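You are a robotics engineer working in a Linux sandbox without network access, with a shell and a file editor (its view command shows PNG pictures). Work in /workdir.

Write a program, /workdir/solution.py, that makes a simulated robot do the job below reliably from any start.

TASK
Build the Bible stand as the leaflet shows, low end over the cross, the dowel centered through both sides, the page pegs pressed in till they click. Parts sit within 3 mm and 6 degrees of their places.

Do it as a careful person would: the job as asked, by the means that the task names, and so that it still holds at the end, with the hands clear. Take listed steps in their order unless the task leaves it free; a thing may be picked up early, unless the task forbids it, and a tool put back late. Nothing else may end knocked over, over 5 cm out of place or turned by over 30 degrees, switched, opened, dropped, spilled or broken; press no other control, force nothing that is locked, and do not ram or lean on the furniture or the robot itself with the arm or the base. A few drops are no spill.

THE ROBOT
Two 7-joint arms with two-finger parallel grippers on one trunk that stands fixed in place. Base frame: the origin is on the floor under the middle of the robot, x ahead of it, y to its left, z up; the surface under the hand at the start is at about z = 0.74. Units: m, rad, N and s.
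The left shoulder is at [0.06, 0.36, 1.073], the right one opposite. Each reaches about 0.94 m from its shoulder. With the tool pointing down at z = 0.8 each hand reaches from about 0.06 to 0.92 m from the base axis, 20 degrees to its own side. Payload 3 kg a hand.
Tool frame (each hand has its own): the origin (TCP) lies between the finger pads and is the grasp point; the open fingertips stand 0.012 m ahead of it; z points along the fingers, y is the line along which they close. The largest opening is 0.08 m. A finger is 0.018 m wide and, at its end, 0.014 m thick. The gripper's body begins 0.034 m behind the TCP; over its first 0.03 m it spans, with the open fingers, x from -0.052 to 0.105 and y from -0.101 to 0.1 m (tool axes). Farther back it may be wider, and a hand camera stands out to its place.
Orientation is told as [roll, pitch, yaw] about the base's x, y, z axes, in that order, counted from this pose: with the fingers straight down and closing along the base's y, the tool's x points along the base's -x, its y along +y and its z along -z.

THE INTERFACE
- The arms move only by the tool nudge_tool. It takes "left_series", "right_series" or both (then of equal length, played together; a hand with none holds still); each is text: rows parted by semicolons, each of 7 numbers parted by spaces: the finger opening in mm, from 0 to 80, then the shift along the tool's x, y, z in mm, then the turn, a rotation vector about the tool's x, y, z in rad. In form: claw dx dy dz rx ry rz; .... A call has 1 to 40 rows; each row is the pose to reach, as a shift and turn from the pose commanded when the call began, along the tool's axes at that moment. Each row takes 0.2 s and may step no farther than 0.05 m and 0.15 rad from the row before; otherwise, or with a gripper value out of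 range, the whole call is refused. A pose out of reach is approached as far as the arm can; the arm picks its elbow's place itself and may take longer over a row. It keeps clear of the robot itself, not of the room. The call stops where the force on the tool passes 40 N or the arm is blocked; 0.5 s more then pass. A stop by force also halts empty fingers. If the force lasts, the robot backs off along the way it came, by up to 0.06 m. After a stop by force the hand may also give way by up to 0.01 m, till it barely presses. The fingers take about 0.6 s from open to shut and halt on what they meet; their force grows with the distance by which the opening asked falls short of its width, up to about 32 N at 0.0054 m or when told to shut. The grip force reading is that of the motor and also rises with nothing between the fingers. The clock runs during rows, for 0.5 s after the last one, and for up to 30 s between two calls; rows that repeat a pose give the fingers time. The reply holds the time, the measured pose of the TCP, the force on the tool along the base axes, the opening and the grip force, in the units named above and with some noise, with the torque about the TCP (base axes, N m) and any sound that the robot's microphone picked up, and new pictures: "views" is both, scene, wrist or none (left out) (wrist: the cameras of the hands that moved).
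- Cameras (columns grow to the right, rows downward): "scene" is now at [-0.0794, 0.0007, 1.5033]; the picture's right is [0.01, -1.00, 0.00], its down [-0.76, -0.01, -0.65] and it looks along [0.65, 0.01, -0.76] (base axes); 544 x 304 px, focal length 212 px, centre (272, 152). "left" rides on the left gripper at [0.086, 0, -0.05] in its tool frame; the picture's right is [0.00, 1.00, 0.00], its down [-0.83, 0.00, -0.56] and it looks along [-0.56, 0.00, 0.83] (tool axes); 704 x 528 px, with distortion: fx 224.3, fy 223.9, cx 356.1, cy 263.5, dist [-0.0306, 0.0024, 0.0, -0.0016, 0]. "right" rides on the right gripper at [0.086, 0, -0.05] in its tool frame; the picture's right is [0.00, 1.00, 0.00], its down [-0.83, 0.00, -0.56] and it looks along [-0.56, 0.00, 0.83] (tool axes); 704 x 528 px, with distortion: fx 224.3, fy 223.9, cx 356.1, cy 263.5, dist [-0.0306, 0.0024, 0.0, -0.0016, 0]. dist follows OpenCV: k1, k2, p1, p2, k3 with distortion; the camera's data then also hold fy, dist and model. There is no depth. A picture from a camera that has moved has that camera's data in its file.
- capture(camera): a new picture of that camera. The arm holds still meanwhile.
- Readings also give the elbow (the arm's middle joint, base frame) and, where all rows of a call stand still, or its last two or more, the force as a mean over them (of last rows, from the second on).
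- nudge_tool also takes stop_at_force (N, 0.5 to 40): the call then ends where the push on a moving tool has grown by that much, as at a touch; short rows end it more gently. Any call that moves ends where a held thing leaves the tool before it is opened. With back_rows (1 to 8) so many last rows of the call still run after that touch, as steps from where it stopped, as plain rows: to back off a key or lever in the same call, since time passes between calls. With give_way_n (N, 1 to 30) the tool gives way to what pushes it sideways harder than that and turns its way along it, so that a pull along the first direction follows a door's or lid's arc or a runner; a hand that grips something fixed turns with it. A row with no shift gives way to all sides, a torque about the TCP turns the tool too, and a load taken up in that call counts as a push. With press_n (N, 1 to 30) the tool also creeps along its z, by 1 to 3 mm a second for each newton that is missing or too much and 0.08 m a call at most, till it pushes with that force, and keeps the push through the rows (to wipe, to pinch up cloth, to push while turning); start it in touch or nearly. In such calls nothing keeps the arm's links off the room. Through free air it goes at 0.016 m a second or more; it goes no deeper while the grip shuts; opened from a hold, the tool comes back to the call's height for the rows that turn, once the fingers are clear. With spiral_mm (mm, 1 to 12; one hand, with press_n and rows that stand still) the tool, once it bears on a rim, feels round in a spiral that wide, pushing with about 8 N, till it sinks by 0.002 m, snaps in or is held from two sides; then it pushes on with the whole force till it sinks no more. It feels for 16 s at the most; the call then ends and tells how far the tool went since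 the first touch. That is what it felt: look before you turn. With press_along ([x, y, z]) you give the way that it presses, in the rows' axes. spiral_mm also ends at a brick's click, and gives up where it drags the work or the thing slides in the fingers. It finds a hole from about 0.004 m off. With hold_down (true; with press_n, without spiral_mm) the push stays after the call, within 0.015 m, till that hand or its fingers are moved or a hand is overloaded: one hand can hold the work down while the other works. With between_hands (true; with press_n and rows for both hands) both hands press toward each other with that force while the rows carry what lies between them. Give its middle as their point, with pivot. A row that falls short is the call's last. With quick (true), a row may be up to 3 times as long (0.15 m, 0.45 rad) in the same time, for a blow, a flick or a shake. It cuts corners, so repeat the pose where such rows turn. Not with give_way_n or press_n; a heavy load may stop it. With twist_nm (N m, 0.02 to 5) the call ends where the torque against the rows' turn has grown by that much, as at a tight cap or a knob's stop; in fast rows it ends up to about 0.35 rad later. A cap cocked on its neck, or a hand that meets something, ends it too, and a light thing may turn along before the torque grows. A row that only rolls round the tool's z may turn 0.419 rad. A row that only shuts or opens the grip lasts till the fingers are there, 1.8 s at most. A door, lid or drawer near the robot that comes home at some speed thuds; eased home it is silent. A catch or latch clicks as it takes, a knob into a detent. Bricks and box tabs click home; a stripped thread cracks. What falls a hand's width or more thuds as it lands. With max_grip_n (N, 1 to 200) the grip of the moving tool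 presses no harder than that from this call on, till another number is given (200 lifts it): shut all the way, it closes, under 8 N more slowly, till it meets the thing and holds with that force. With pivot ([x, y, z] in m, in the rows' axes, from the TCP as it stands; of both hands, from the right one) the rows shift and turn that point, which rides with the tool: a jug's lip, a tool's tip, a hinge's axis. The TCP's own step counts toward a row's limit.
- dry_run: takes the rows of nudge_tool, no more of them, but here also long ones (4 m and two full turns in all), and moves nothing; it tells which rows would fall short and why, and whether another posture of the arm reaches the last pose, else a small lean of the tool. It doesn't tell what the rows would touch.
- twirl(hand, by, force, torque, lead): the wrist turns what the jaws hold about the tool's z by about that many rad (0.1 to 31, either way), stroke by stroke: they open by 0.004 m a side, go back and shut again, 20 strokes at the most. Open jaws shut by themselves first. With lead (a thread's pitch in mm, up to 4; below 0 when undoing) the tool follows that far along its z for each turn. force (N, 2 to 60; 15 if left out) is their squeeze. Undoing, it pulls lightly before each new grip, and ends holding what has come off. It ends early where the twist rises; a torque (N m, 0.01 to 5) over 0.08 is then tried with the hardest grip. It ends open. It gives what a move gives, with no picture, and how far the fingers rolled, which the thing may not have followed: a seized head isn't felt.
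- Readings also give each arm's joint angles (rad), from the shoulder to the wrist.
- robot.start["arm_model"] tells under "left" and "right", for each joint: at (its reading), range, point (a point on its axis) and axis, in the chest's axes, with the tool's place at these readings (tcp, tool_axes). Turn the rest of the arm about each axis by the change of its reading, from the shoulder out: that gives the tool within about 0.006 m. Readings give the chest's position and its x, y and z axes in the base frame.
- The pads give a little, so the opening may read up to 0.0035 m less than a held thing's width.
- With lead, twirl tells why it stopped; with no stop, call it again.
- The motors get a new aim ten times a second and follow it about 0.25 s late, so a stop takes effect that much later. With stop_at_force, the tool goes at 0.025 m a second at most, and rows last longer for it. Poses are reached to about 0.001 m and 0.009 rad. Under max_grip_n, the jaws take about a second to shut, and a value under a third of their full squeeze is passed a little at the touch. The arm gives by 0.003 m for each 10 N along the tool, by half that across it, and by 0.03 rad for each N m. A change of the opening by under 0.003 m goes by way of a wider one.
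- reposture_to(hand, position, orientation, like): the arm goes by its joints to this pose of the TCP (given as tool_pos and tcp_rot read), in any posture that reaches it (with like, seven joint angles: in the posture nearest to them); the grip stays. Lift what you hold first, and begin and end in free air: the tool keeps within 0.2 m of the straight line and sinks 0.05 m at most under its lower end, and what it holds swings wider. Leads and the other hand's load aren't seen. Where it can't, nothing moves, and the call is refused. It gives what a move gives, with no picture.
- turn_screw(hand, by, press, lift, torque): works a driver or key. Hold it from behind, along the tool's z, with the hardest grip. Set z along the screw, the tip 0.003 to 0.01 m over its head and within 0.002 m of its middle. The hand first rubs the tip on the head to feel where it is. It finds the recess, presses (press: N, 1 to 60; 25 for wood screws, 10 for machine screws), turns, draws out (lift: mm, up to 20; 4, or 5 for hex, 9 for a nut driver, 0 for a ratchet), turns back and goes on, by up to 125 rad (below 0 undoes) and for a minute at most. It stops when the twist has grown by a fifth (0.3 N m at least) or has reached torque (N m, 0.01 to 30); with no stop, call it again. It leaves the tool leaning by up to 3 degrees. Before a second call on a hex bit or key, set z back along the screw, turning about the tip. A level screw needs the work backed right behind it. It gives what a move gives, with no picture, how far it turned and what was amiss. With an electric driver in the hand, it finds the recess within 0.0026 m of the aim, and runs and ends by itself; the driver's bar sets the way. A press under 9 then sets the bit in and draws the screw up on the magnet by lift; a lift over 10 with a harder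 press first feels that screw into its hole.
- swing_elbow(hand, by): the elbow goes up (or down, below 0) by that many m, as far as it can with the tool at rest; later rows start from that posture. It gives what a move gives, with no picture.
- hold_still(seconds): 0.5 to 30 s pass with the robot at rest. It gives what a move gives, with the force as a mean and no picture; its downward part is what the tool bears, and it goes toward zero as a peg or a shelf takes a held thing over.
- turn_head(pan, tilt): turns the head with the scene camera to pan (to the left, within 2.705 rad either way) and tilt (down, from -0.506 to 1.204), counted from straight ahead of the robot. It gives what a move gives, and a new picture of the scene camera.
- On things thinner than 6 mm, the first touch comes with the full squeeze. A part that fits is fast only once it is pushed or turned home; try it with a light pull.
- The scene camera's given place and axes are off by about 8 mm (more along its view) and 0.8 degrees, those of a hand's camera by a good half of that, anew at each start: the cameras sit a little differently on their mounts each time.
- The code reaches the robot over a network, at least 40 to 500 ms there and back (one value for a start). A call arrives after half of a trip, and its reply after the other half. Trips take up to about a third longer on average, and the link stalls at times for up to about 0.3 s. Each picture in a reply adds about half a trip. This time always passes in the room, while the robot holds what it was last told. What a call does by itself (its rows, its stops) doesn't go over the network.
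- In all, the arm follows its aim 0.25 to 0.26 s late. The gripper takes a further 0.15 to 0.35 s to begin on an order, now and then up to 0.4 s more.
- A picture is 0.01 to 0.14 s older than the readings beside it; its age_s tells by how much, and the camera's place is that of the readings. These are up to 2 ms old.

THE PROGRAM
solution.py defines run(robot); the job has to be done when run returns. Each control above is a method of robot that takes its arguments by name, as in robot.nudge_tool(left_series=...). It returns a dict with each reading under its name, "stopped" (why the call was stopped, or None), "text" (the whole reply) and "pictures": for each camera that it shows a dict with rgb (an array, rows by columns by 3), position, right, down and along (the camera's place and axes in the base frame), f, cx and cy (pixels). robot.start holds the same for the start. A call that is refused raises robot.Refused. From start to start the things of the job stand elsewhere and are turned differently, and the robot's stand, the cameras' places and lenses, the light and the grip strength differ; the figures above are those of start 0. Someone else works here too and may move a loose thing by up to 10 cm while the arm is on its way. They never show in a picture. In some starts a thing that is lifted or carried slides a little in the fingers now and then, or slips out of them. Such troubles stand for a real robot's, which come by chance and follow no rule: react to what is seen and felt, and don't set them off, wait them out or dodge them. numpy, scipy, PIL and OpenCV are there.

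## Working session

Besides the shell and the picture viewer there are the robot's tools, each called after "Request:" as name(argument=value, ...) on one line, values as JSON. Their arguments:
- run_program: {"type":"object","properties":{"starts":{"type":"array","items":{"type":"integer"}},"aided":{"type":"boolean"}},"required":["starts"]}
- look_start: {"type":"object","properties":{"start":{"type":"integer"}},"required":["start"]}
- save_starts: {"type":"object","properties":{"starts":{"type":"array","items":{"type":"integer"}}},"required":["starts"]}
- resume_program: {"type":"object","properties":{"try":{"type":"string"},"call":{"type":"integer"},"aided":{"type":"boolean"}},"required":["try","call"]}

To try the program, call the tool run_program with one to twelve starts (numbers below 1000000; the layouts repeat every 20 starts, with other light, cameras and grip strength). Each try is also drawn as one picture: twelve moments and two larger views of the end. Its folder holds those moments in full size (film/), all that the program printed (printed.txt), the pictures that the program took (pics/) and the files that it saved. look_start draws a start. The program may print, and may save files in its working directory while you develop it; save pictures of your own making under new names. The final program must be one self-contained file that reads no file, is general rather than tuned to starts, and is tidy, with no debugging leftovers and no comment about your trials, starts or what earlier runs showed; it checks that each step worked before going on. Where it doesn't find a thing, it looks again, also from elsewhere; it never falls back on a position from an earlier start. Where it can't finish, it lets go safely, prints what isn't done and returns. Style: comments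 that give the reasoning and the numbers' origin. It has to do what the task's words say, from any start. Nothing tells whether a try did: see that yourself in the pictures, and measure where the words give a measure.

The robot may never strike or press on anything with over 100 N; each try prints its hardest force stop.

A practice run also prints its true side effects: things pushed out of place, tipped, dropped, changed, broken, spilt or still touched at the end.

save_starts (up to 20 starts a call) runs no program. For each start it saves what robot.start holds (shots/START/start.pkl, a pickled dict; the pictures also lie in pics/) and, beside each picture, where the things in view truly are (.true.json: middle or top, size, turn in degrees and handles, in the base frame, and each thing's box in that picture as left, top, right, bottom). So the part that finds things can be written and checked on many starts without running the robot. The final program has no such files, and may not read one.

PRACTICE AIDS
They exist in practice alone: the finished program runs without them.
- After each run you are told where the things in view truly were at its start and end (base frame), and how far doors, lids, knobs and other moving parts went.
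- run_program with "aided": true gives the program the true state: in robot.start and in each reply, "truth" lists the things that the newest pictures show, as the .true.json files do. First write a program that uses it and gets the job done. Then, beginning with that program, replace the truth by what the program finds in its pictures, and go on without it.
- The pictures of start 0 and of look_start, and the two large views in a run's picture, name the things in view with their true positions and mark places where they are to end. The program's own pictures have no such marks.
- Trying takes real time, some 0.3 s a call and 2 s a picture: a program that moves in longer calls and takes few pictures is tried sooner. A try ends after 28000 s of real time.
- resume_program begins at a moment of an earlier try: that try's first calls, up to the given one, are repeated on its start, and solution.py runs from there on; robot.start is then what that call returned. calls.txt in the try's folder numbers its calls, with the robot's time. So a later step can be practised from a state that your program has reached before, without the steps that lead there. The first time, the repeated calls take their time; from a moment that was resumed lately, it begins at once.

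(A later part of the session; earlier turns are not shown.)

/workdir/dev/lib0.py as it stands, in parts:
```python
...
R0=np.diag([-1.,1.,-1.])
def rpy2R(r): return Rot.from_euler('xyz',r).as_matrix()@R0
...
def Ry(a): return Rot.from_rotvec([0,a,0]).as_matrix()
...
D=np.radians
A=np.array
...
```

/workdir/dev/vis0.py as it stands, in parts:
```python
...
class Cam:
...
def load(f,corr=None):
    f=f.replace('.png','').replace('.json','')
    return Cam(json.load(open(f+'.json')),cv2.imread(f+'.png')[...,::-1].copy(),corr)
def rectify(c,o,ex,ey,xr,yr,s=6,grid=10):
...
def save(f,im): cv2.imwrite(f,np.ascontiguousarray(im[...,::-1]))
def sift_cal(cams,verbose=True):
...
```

```bash
cd /workdir; R=runs/004_start0; cut -c1-170 $R/printed.txt | head -64; ls $R/*.pkl | xargs -n1 basename | tr '\n' ' '
cat >> dev/vis0.py <<'E'
import pickle
def snap(f,corr=None):
    r=pickle.load(open(f,'rb')); (h,d),=r['pictures'].items()
    c=Cam(d,d['rgb'],None if corr is None else corr[h]); c.hand=h; c.state=r.get('state'); c.truth=r.get('truth'); return c
def snaps(run,pat='',corr=None): return [snap(f,corr) for f in sorted(glob.glob(run+'/snap_*%s*.pkl'%pat))]
def mont(ims,cols,f,sc=1):
    ims=[cv2.resize(np.ascontiguousarray(i),None,fx=sc,fy=sc,interpolation=cv2.INTER_CUBIC if sc>1 else cv2.INTER_AREA) for i in ims]
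    h=max(i.shape[0] for i in ims); w=max(i.shape[1] for i in ims)
    M=np.zeros((h*((len(ims)+cols-1)//cols),w*cols,3),np.uint8)
    for k,i in enumerate(ims): M[(k//cols)*h:(k//cols)*h+i.shape[0],(k%cols)*w:(k%cols)*w+i.shape[1]]=i
    save(f,M)
E
python3 - <<'E'
import sys; sys.path.insert(0,'dev')
from vis0 import *
S=snaps('runs/004_start0')
mont([c.rgb[::-1,::-1] for c in S[4:13]],3,'dev/a.png')
mont([c.rgb[::-1,::-1] for c in S[17:]],4,'dev/b.png',0.75)
E
```

```text
move left [0.45 0.35 1.08] err [ 1.3 -2.5  1.6] [0. 0. 0.] F [0.5, -0.2, 0.3] w 0.0802 0.1 t 1.9  
move right [ 0.6158 -0.007   0.8971] err [-0.9  0.5 -1. ] [-0.003 -0.    -0.001] F [0.5, -0.5, 0.1] w 0.08 0.1 t 4.4  
move right [ 0.5985 -0.0442  0.9203] err [-0.4  0.1  0.5] [-0.002 -0.003 -0.003] F [0.2, 0.9, 0.7] w 0.08 0.0 t 7.6  
move right [0.5828 0.0145 0.9203] err [ 0.3 -0.2  0.4] [ 0.001  0.001 -0.001] F [0.5, -0.1, -0.3] w 0.08 0.1 t 11.7  
move right [6.20e-01 8.00e-04 8.97e-01] err [-0.6 -0.2  0.1] [0.001 0.    0.001] F [-0.3, -0.5, 0.1] w 0.08 0.0 t 16.5  
move right [ 0.5 -0.2  1. ] err [ 0.1 -1.3 -0.5] [ 0.002 -0.001  0.   ] F [0.7, 0.1, -0.1] w 0.0221 0.1 t 20.6  
move right [ 0.5308 -0.1635  0.8724] err [ 0.9 -1.   0.1] [ 0.001  0.002 -0.   ] F [-0.5, 0.0, -1.2] w 0.0221 0.2 t 23.5  
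move right [ 0.5608 -0.1561  0.821 ] err [-0.1  1.2 -0.3] [ 0.001  0.002 -0.   ] F [0.3, -0.1, -0.4] w 0.0221 0.1 t 27.4  
move right [ 0.5608 -0.1561  0.821 ] err [-0.2  1.  -0.3] [-0.     0.002 -0.   ] F [-0.2, -0.8, 0.3] w 0.0086 32.1 t 29.8  
move right [ 0.5608 -0.1561  0.831 ] err [0.4 0.1 1.1] [ 0.001  0.002 -0.   ] F [0.0, 0.6, -0.6] w 0.0086 32.0 t 31.9  
move right [ 0.5608 -0.1561  0.951 ] err [-0.8 -0.1  0.9] [0.001 0.002 0.001] F [-0.2, -0.3, -0.2] w 0.0086 31.9 t 33.6  
move right [ 0.5  -0.1   0.98] err [-0.6  1.4  0.3] [0.002 0.    0.001] F [-0.2, -0.3, -0.9] w 0.0086 31.6 t 35.6  
move left [ 0.5    -0.0046  1.0201] err [1.6 9.3 1.9] [ 0.002  0.005 -0.027] F [-4.3, 25.4, 5.7] w 0.0802 0.2 t 39.6  
move left [0.5    0.0602 1.0219] err [-1.3 -8.4 -2.8] [ 0.003 -0.006  0.027] F [0.1, -0.1, 0.1] w 0.0802 0.1 t 41.4  
move left [0.5    0.0535 0.9797] err [-1.2 -1.7  1.6] [-0.002 -0.002 -0.001] F [-0.4, -0.2, -0.3] w 0.0802 0.1 t 43.5  
move left [0.45   0.1057 1.0911] err [-2.5 -0.4  1.2] [-0.003 -0.003  0.001] F [0.2, 0.3, -0.4] w 0.0802 0.1 t 45.7  
move left [0.45 0.35 1.08] err [-2.5 -1.1  0.5] [ 0.     0.    -0.002] F [0.3, -0.6, 0.1] w 0.0802 0.0 t 49.9  
move right [ 0.5 -0.1  1. ] err [ 0.4 -0.1 -0.3] [ 0.002  0.002 -0.005] F [0.5, -0.6, -1.5] w 0.0086 31.7 t 53.6  
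move left [0.5    0.1356 1.0938] err [-1.5 -1.8  0.9] [-0.008  0.001  0.   ] F [-0.3, 0.3, -0.2] w 0.0802 0.0 t 57.5  
move left [0.45 0.35 1.08] err [-0.9 -0.5 -1. ] [-0.005 -0.002 -0.   ] F [0.9, 0.5, 0.3] w 0.0802 0.1 t 61.8  
move right [ 0.5608 -0.1561  0.921 ] err [-0.2  0.2 -0.3] [ 0.002 -0.001  0.006] F [-1.8, 0.4, 0.4] w 0.0086 31.8 t 65.2  
move right [ 0.5608 -0.1561  0.841 ] err [-0.6  1.   0.7] [ 0.001 -0.002 -0.003] F [-0.3, 0.4, -0.5] w 0.0086 31.5 t 66.7  
move right [ 0.5608 -0.1561  0.821 ] err [-0.7  0.9  0.6] [ 0.001 -0.002 -0.003] F [0.3, -0.5, 0.0] w 0.0086 32.0 t 68.8  
move right [ 0.5608 -0.1561  0.821 ] err [-0.7  0.9  0.6] [ 0.001 -0.002 -0.003] F [0.3, 0.2, 0.2] w 0.0218 0.1 t 70.5  
move right [ 0.5308 -0.1561  0.971 ] err [-1.4 -0.3  0.8] [ 0.001 -0.002 -0.003] F [-0.1, -0.8, 0.2] w 0.0218 0.1 t 72.5  
move right [ 0.45 -0.35  1.08] err [-1.3 -1.8 -1.3] [ 0.002 -0.002  0.   ] F [-0.6, 0.4, -0.8] w 0.0798 0.0 t 74.8  
move left [ 0.6158 -0.007   0.8971] err [-1.3 -2.   0.5] [-0.003  0.005 -0.001] F [-0.8, 0.2, -0.5] w 0.0802 0.0 t 78.1  
move left [0.5985 0.0302 0.9203] err [-2.6 -2.4  1. ] [-0.005  0.001 -0.005] F [0.0, -0.2, -0.2] w 0.0802 0.0 t 81.3  
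move left [ 0.5828 -0.0285  0.9203] err [-1.7 -1.8  1.8] [-0.001  0.001 -0.002] F [-0.4, -0.3, 0.8] w 0.0802 0.1 t 85.3  
move left [ 0.62   -0.0148  0.897 ] err [-2.4 -1.5  1. ] [-0.006  0.003 -0.002] F [-1.1, 0.2, 0.4] w 0.0802 0.0 t 90.2  
move left [0.602 0.19  0.919] err [-1.5 -1.9  0.9] [-0.005 -0.002 -0.006] F [-0.1, 1.0, 0.9] w 0.0198 0.0 t 94.2  
move left [0.602 0.19  0.809] err [-0.3 -2.5  1.2] [-0.005 -0.002 -0.007] F [0.1, 0.2, 0.6] w 0.0198 0.0 t 95.9  
move left [0.602 0.19  0.769] err [-1.5 -1.8  1.5] [-0.005 -0.002 -0.007] F [0.2, 1.2, 0.7] w 0.0198 0.0 t 99.0  
move left [0.602 0.19  0.769] err [-1.6 -1.7  1.5] [-0.005 -0.002 -0.002] F [1.1, 0.5, 0.1] w 0.0085 31.7 t 101.4  
move left [0.602 0.19  0.779] err [-1.7 -2.   0.5] [-0.005 -0.002  0.   ] F [-0.2, 0.1, 0.2] w 0.0085 31.2 t 103.1  
move left [0.602 0.19  0.929] err [-1.5 -0.8  0.5] [-0.005 -0.002 -0.002] F [-0.9, -0.9, -0.5] w 0.0085 31.9 t 105.0  
move left [0.5  0.1  0.98] err [-1.1 -2.6 -1.1] [-0.003  0.    -0.002] F [0.0, -0.5, 0.3] w 0.0085 32.2 t 107.3  
move right [0.5    0.0337 1.0189] err [  4.1 -10.4   7.7] [ 0.06  -0.004 -0.011] F [0.2, -29.7, 11.9] w 0.0798 0.1 t 111.2  
move right [ 0.5    -0.0161  0.9932] err [-3.2  9.3 -5.1] [-0.063  0.     0.014] F [-0.1, 0.3, 0.0] w 0.0798 0.0 t 113.0  
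move right [ 0.45 -0.35  1.08] err [-3.   0.  -0.6] [0.003 0.001 0.001] F [-0.3, 0.1, 0.1] w 0.0798 0.0 t 117.5  
move left [0.602 0.19  0.919] err [-1.6 -1.5 -0.3] [-0.002  0.    -0.004] F [0.8, 0.9, -0.3] w 0.0085 32.0 t 119.5  
move left [0.602 0.19  0.789] err [-1.1 -2.4 -0.7] [-0.003  0.002 -0.004] F [-0.3, 0.2, -1.0] w 0.0085 32.1 t 121.4  
move left [0.602 0.19  0.769] err [-1.4 -3.1  9.3] [-0.004  0.    -0.006] F [0.7, -0.8, 0.6] w 0.0085 32.2 t 123.0 stopped in row 5 (left hand): the force on the tool cha
move left [0.6006 0.1869 0.7783] err [0.  0.1 0.1] [0. 0. 0.] F [-0.5, -0.3, -0.8] w 0.0202 0.1 t 124.9  
move left [0.6006 0.1869 0.9283] err [0.6 0.5 0.3] [ 0.001 -0.     0.002] F [1.0, 1.3, -0.9] w 0.0202 0.0 t 126.8  
move left [0.604 0.292 0.94 ] err [-2.2  1.7  2.1] [-0.002  0.     0.001] F [0.5, 0.5, -0.5] w 0.0202 0.0 t 128.6  
move left [0.604 0.292 0.83 ] err [-2.6  0.3  0.5] [-0.002  0.     0.001] F [-0.7, 0.3, 0.0] w 0.0202 0.1 t 130.3  
move left [0.604 0.292 0.79 ] err [-1.3  1.7  0.6] [-0.002  0.     0.001] F [0.3, 0.5, 0.5] w 0.0202 0.1 t 133.3  
move left [0.604 0.292 0.79 ] err [-1.2  1.5  0.3] [-0.003  0.     0.001] F [0.0, -1.4, 0.2] w 0.0117 31.7 t 135.7  
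move left [0.604 0.292 0.8  ] err [-0.4  1.2  0.8] [-0.002  0.     0.001] F [0.9, 0.3, -0.7] w 0.0117 32.4 t 137.4  
move left [0.604 0.292 0.95 ] err [-1.9  1.   1.3] [-0.002  0.     0.001] F [0.0, 0.5, -0.8] w 0.0117 31.6 t 139.4  
move left [0.5  0.1  0.98] err [0.3 0.3 2.6] [-0.002  0.002  0.005] F [0.0, 0.3, -0.5] w 0.0117 32.1 t 142.1  
move right [0.5    0.0337 1.0189] err [  1.  -10.3   6.3] [ 0.065 -0.003 -0.018] F [1.4, -30.3, 11.8] w 0.0798 0.1 t 146.1  
move right [ 0.5    -0.0161  0.9932] err [-4.5  8.7 -4.5] [-0.066  0.004  0.019] F [0.1, -0.4, -0.3] w 0.0798 0.1 t 147.9  
move right [ 0.45 -0.35  1.08] err [ 0.7 -0.5 -0.8] [ 0.007 -0.    -0.002] F [-0.3, -1.1, -0.2] w 0.0798 0.1 t 152.3  
move left [0.604 0.292 0.94 ] err [0.2 3.4 0.6] [-0.004  0.     0.008] F [1.3, -0.9, -1.4] w 0.0117 31.7 t 154.7  
move left [0.604 0.292 0.81 ] err [ 0.7  2.4 -0.2] [-0.004  0.     0.008] F [0.4, -1.2, -1.0] w 0.0117 31.7 t 156.6  
move left [0.604 0.292 0.79 ] err [-0.3  1.2  0.6] [-0.003  0.     0.001] F [-0.4, -0.3, -1.0] w 0.0117 32.0 t 158.7  
move left [0.604 0.292 0.79 ] err [-0.2  1.2  0.6] [-0.003  0.     0.001] F [0.4, 0.5, -0.6] w 0.0199 0.1 t 161.0  
move left [0.604 0.292 0.94 ] err [-1.7  1.3  1.8] [-0.003  0.     0.001] F [1.0, 0.5, 0.3] w 0.0199 0.1 t 162.9  
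move left [0.442 0.129 0.916] err [ 0.3  0.6 -2.1] [ 0.004 -0.002  0.007] F [-0.7, 0.9, 0.6] w 0.0397 0.1 t 165.2  
move left [0.442 0.129 0.806] err [ 1.3  0.1 -1.5] [0.004 0.    0.007] F [0.1, 0.0, -0.1] w 0.0397 0.0 t 167.0  
move left [0.442 0.129 0.766] err [ 0.8 -0.6 -0.9] [ 0.004 -0.002  0.007] F [-0.7, 0.9, 0.0] w 0.0397 0.0 t 170.0  
move left [0.442 0.129 0.766] err [ 0.8 -0.6 -1. ] [ 0.004 -0.002  0.007] F [-0.8, -0.1, -0.3] w 0.0106 32.5 t 172.4  
snap_001_calR.pkl snap_002_calR.pkl snap_003_calR.pkl snap_004_calR.pkl snap_005_pre.pkl snap_006_at.pkl snap_007_shut.pkl snap_008_lift.pkl snap_009_side.pkl snap_010_side.pkl snap_011_side.pkl snap_012_grip.pkl snap_013_grip.pkl snap_014_calL.pkl snap_015_calL.pkl snap_016_calL.pkl snap_017_calL.pkl snap_018_pre.pkl snap_019_at.pkl snap_020_lift.pkl snap_021_rail.pkl snap_022_rail.pkl snap_023_pre.pkl snap_024_at.pkl snap_025_lift.pkl snap_026_ledge.pkl snap_027_ledge.pkl snap_028_pre.pkl snap_029_at.pkl snap_030_lift.pkl snap_031_peg.pkl snap_032_peg.pkl 
```

View /workdir/dev/a.png

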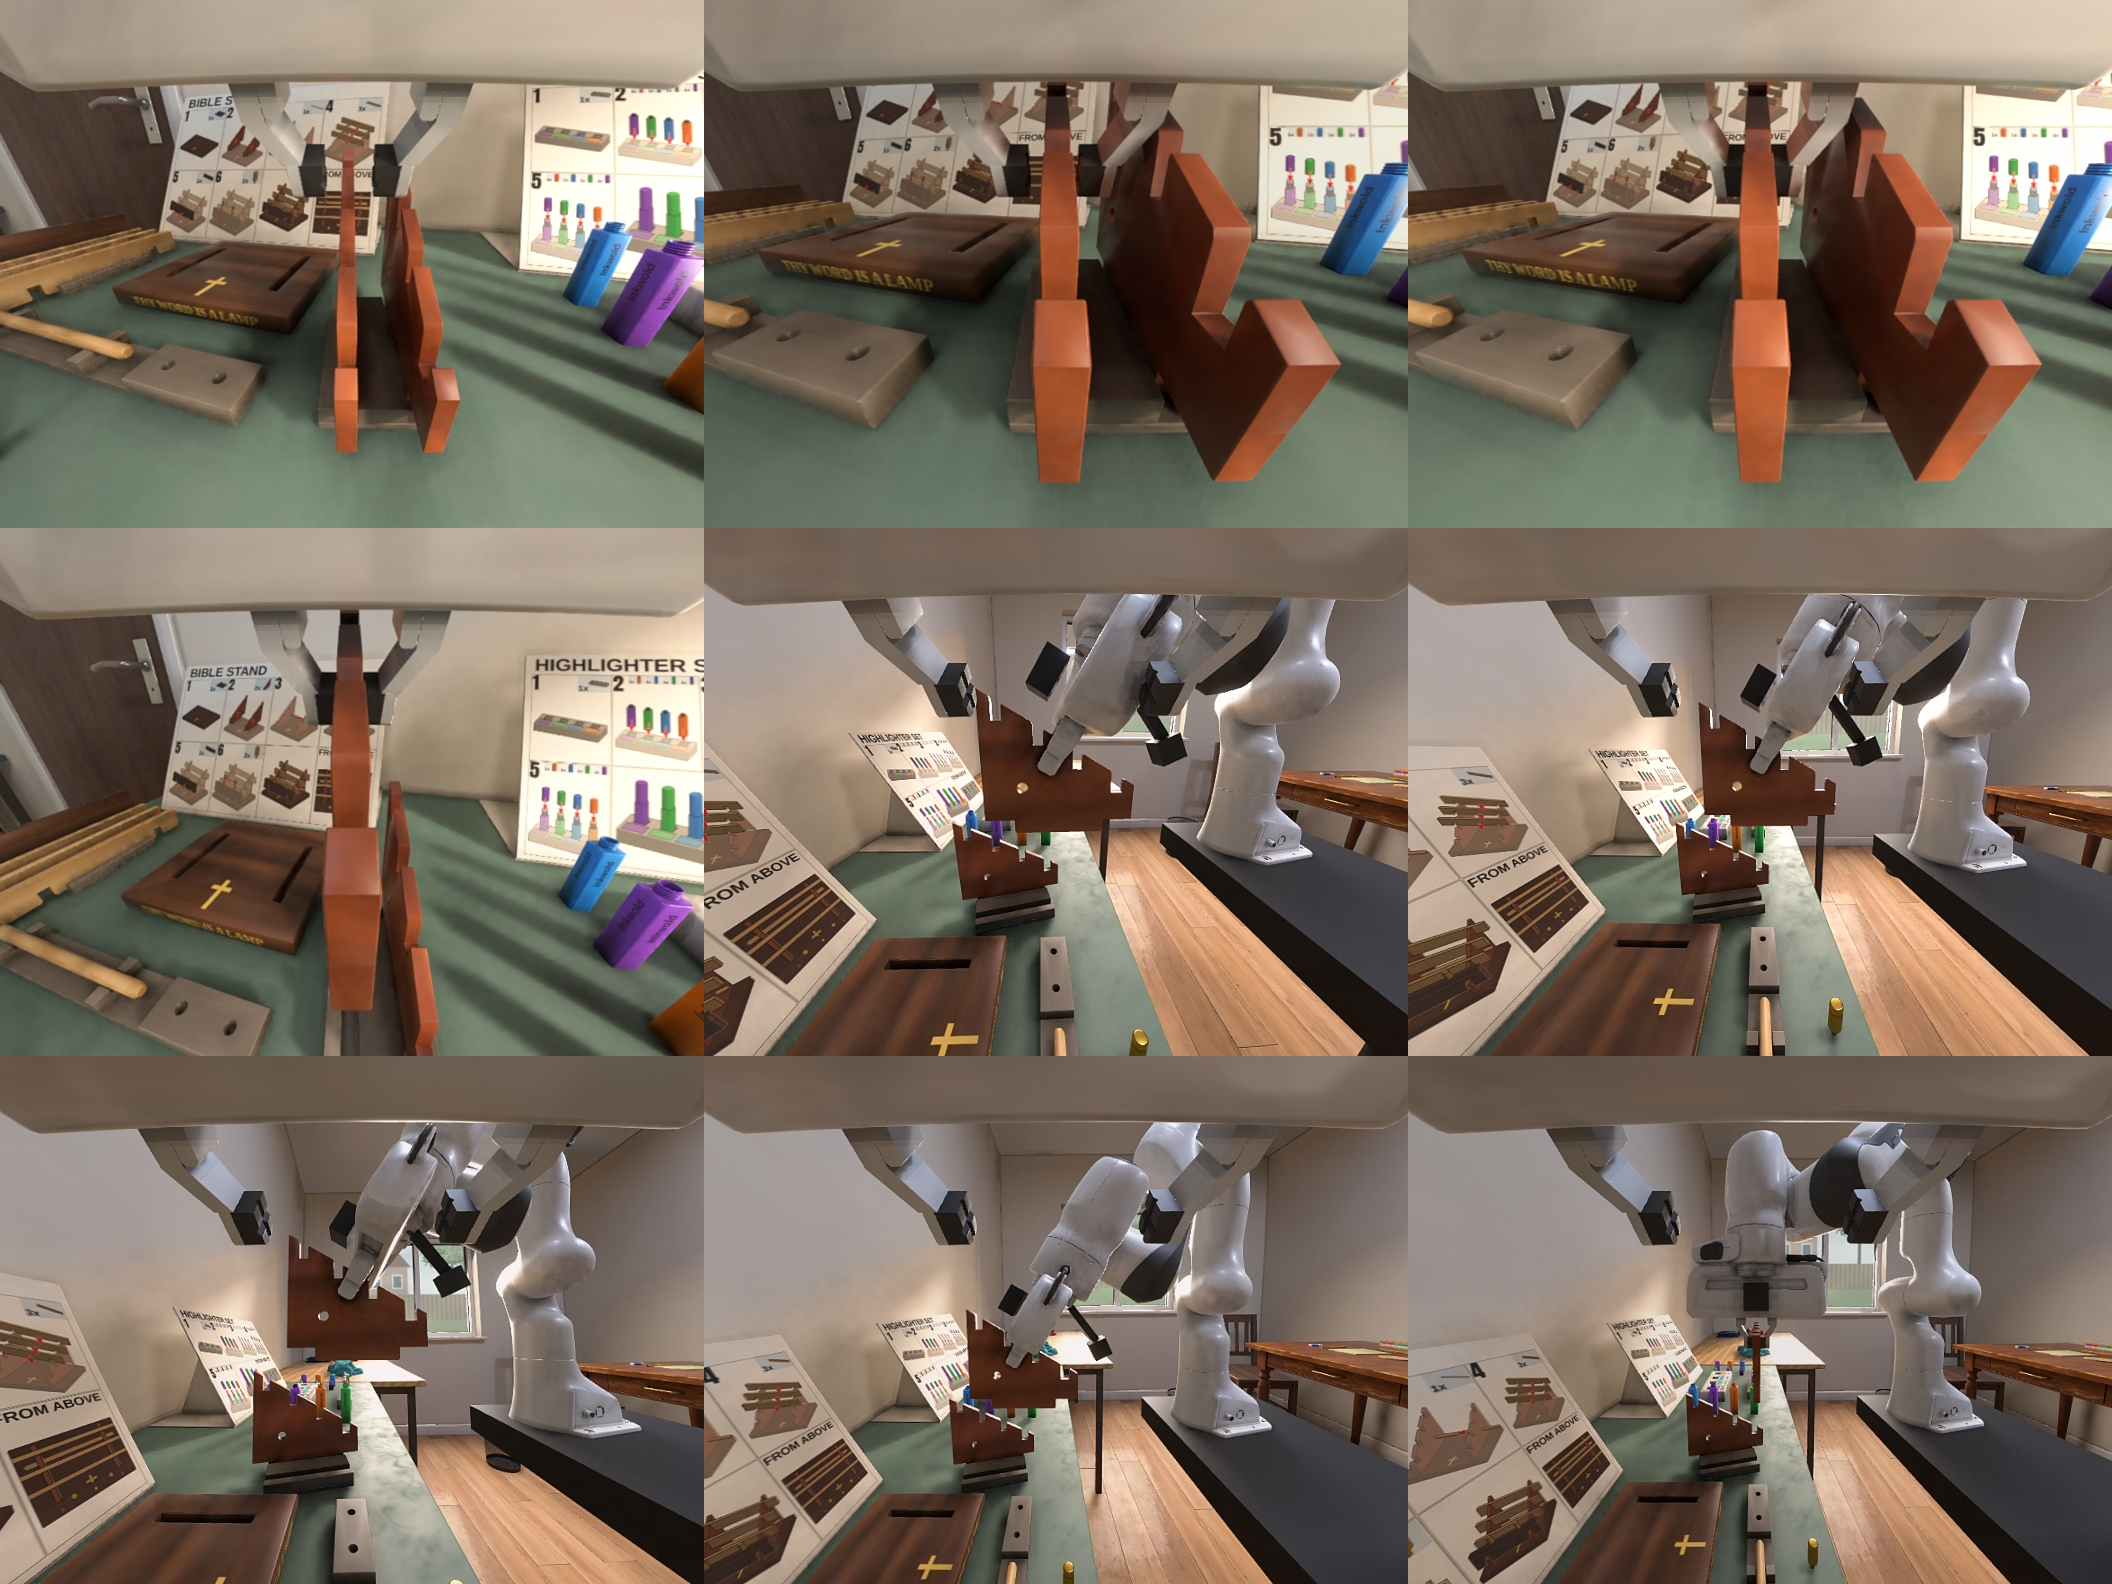

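View /workdir/dev/b.png

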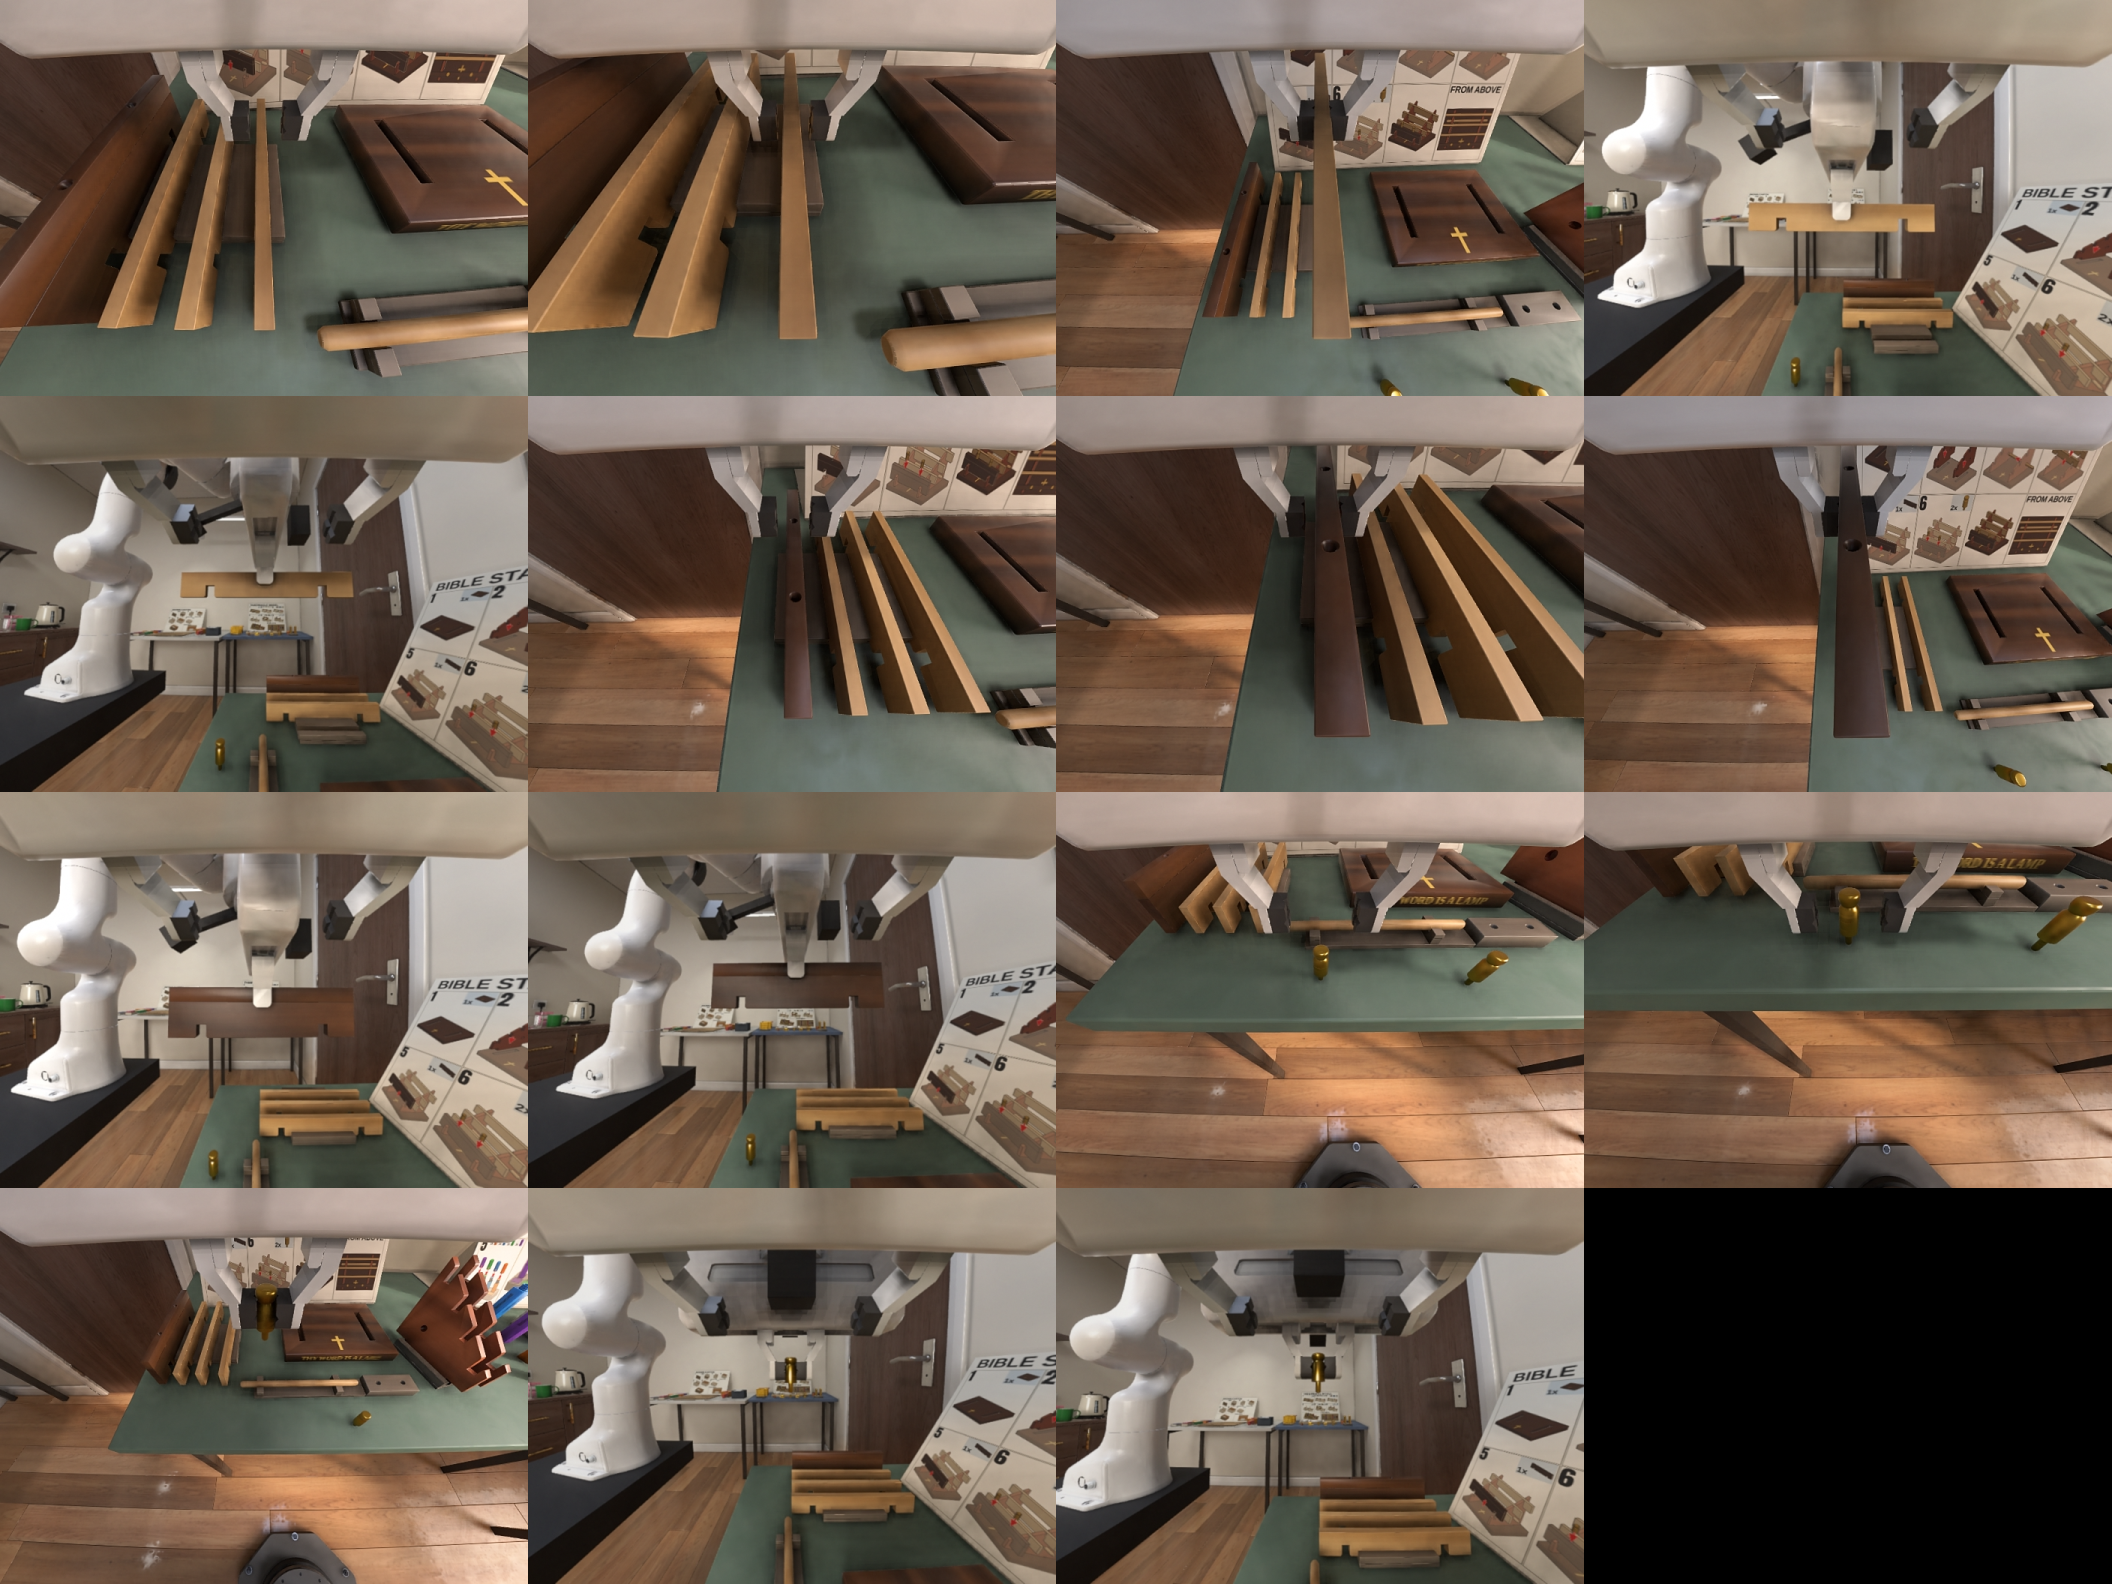

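```bash
cd /workdir; cat > dev/t1.py <<'E'
import sys; sys.path.insert(0,'dev')
from vis0 import *
from lib0 import *
R='runs/004_start0'; P='runs/003_start0/pics/'
S=snaps(R)
C={}
C['right']=sift_cal(S[:4]+[load(f) for f in sorted(glob.glob(P+'*_right.png'))])
C['left']=sift_cal(S[13:17]+[load(f) for f in sorted(glob.glob(P+'*_left.png'))])
sift_cal(S[:4]); sift_cal(S[13:17])
pickle.dump(C,open('dev/c0.pkl','wb'))
S=snaps(R,corr=C)
def tool(c,h): return A(c.state[h+'_tool_pos']),rpy2R(c.state[h+'_tcp_rot'])
for c in S[:4]+S[13:17]:
    p,Q=tool(c,c.hand); print(c.hand,np.round(Q.T@(c.p0-p)*1000,2),np.round(Q.T@(c.p-p)*1000,2),np.round(Rot.from_matrix(Q.T@c.R0).as_rotvec(),4),np.round(Rot.from_matrix(Q.T@c.R).as_rotvec(),4))
ims=[]
for c in (S[9],S[11]):
    p,Q=tool(c,'right'); F=Q@(Ry(-D(31))@R0).T
    ims.append(rectify(c,p+F@A([-.008,.0045,-.076]),F[:,0],F[:,2],(-90,90),(-10,150),6))
mont(ims,2,'dev/a.png')
c=S[11];p,Q=tool(c,'right'); i1=rectify(c,p,Q[:,0],-Q[:,2],(-90,130),(-30,250),4)
c=S[12];p,Q=tool(c,'right'); i2=rectify(c,p,Q[:,1],-Q[:,2],(-120,120),(-30,250),4)
mont([i1,i2],2,'dev/b.png')
E
python3 dev/t1.py
```

```text
1309 rms 0.3082581818062233 [ 1.11 -0.67 -6.96 -9.86  1.54 -0.64] [0.1  0.15 0.27 0.38 0.31 0.37]
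2187 rms 0.33157307628346216 [ 3.72 -3.74 -6.42 -1.04 -0.88  6.75] [0.1  0.11 0.08 0.27 0.33 0.18]
335 rms 0.3128850891604339 [  2.03  -1.22  -6.07 -10.77  -2.44   6.68] [0.54 0.25 1.16 0.72 2.22 4.5 ]
232 rms 0.3278718574388913 [ 2.95 -3.87 -8.81 -0.91  2.15 -0.6 ] [0.8  0.35 1.86 1.04 3.19 6.67]
right [ 86.98  -1.69 -50.18] [ 91.44  -0.59 -55.56] [-0.4683 -0.4666  1.5196] [-0.4769 -0.4732  1.5168]
right [ 88.01  -0.27 -50.13] [ 92.48   0.83 -55.5 ] [-0.4697 -0.4682  1.5202] [-0.4783 -0.4748  1.5174]
right [ 86.14  -1.68 -50.49] [ 90.6   -0.58 -55.87] [-0.4675 -0.4663  1.5197] [-0.4761 -0.4729  1.5169]
right [ 87.35   0.78 -50.49] [ 91.82   1.89 -55.87] [-0.4679 -0.4676  1.5198] [-0.4765 -0.4742  1.517 ]
left [ 86.38   0.61 -49.66] [ 93.08   4.33 -52.86] [-0.4677 -0.4686  1.5192] [-0.4698 -0.4689  1.5257]
left [ 86.86   0.68 -50.25] [ 93.55   4.4  -53.46] [-0.467  -0.4678  1.5209] [-0.4692 -0.4681  1.5274]
left [ 85.87   0.62 -49.81] [ 92.56   4.35 -53.02] [-0.4675 -0.4679  1.5214] [-0.4696 -0.4682  1.5279]
left [ 8.649e+01  4.000e-02 -4.976e+01] [ 93.19   3.76 -52.97] [-0.4668 -0.4667  1.5199] [-0.4689 -0.4671  1.5265]
```

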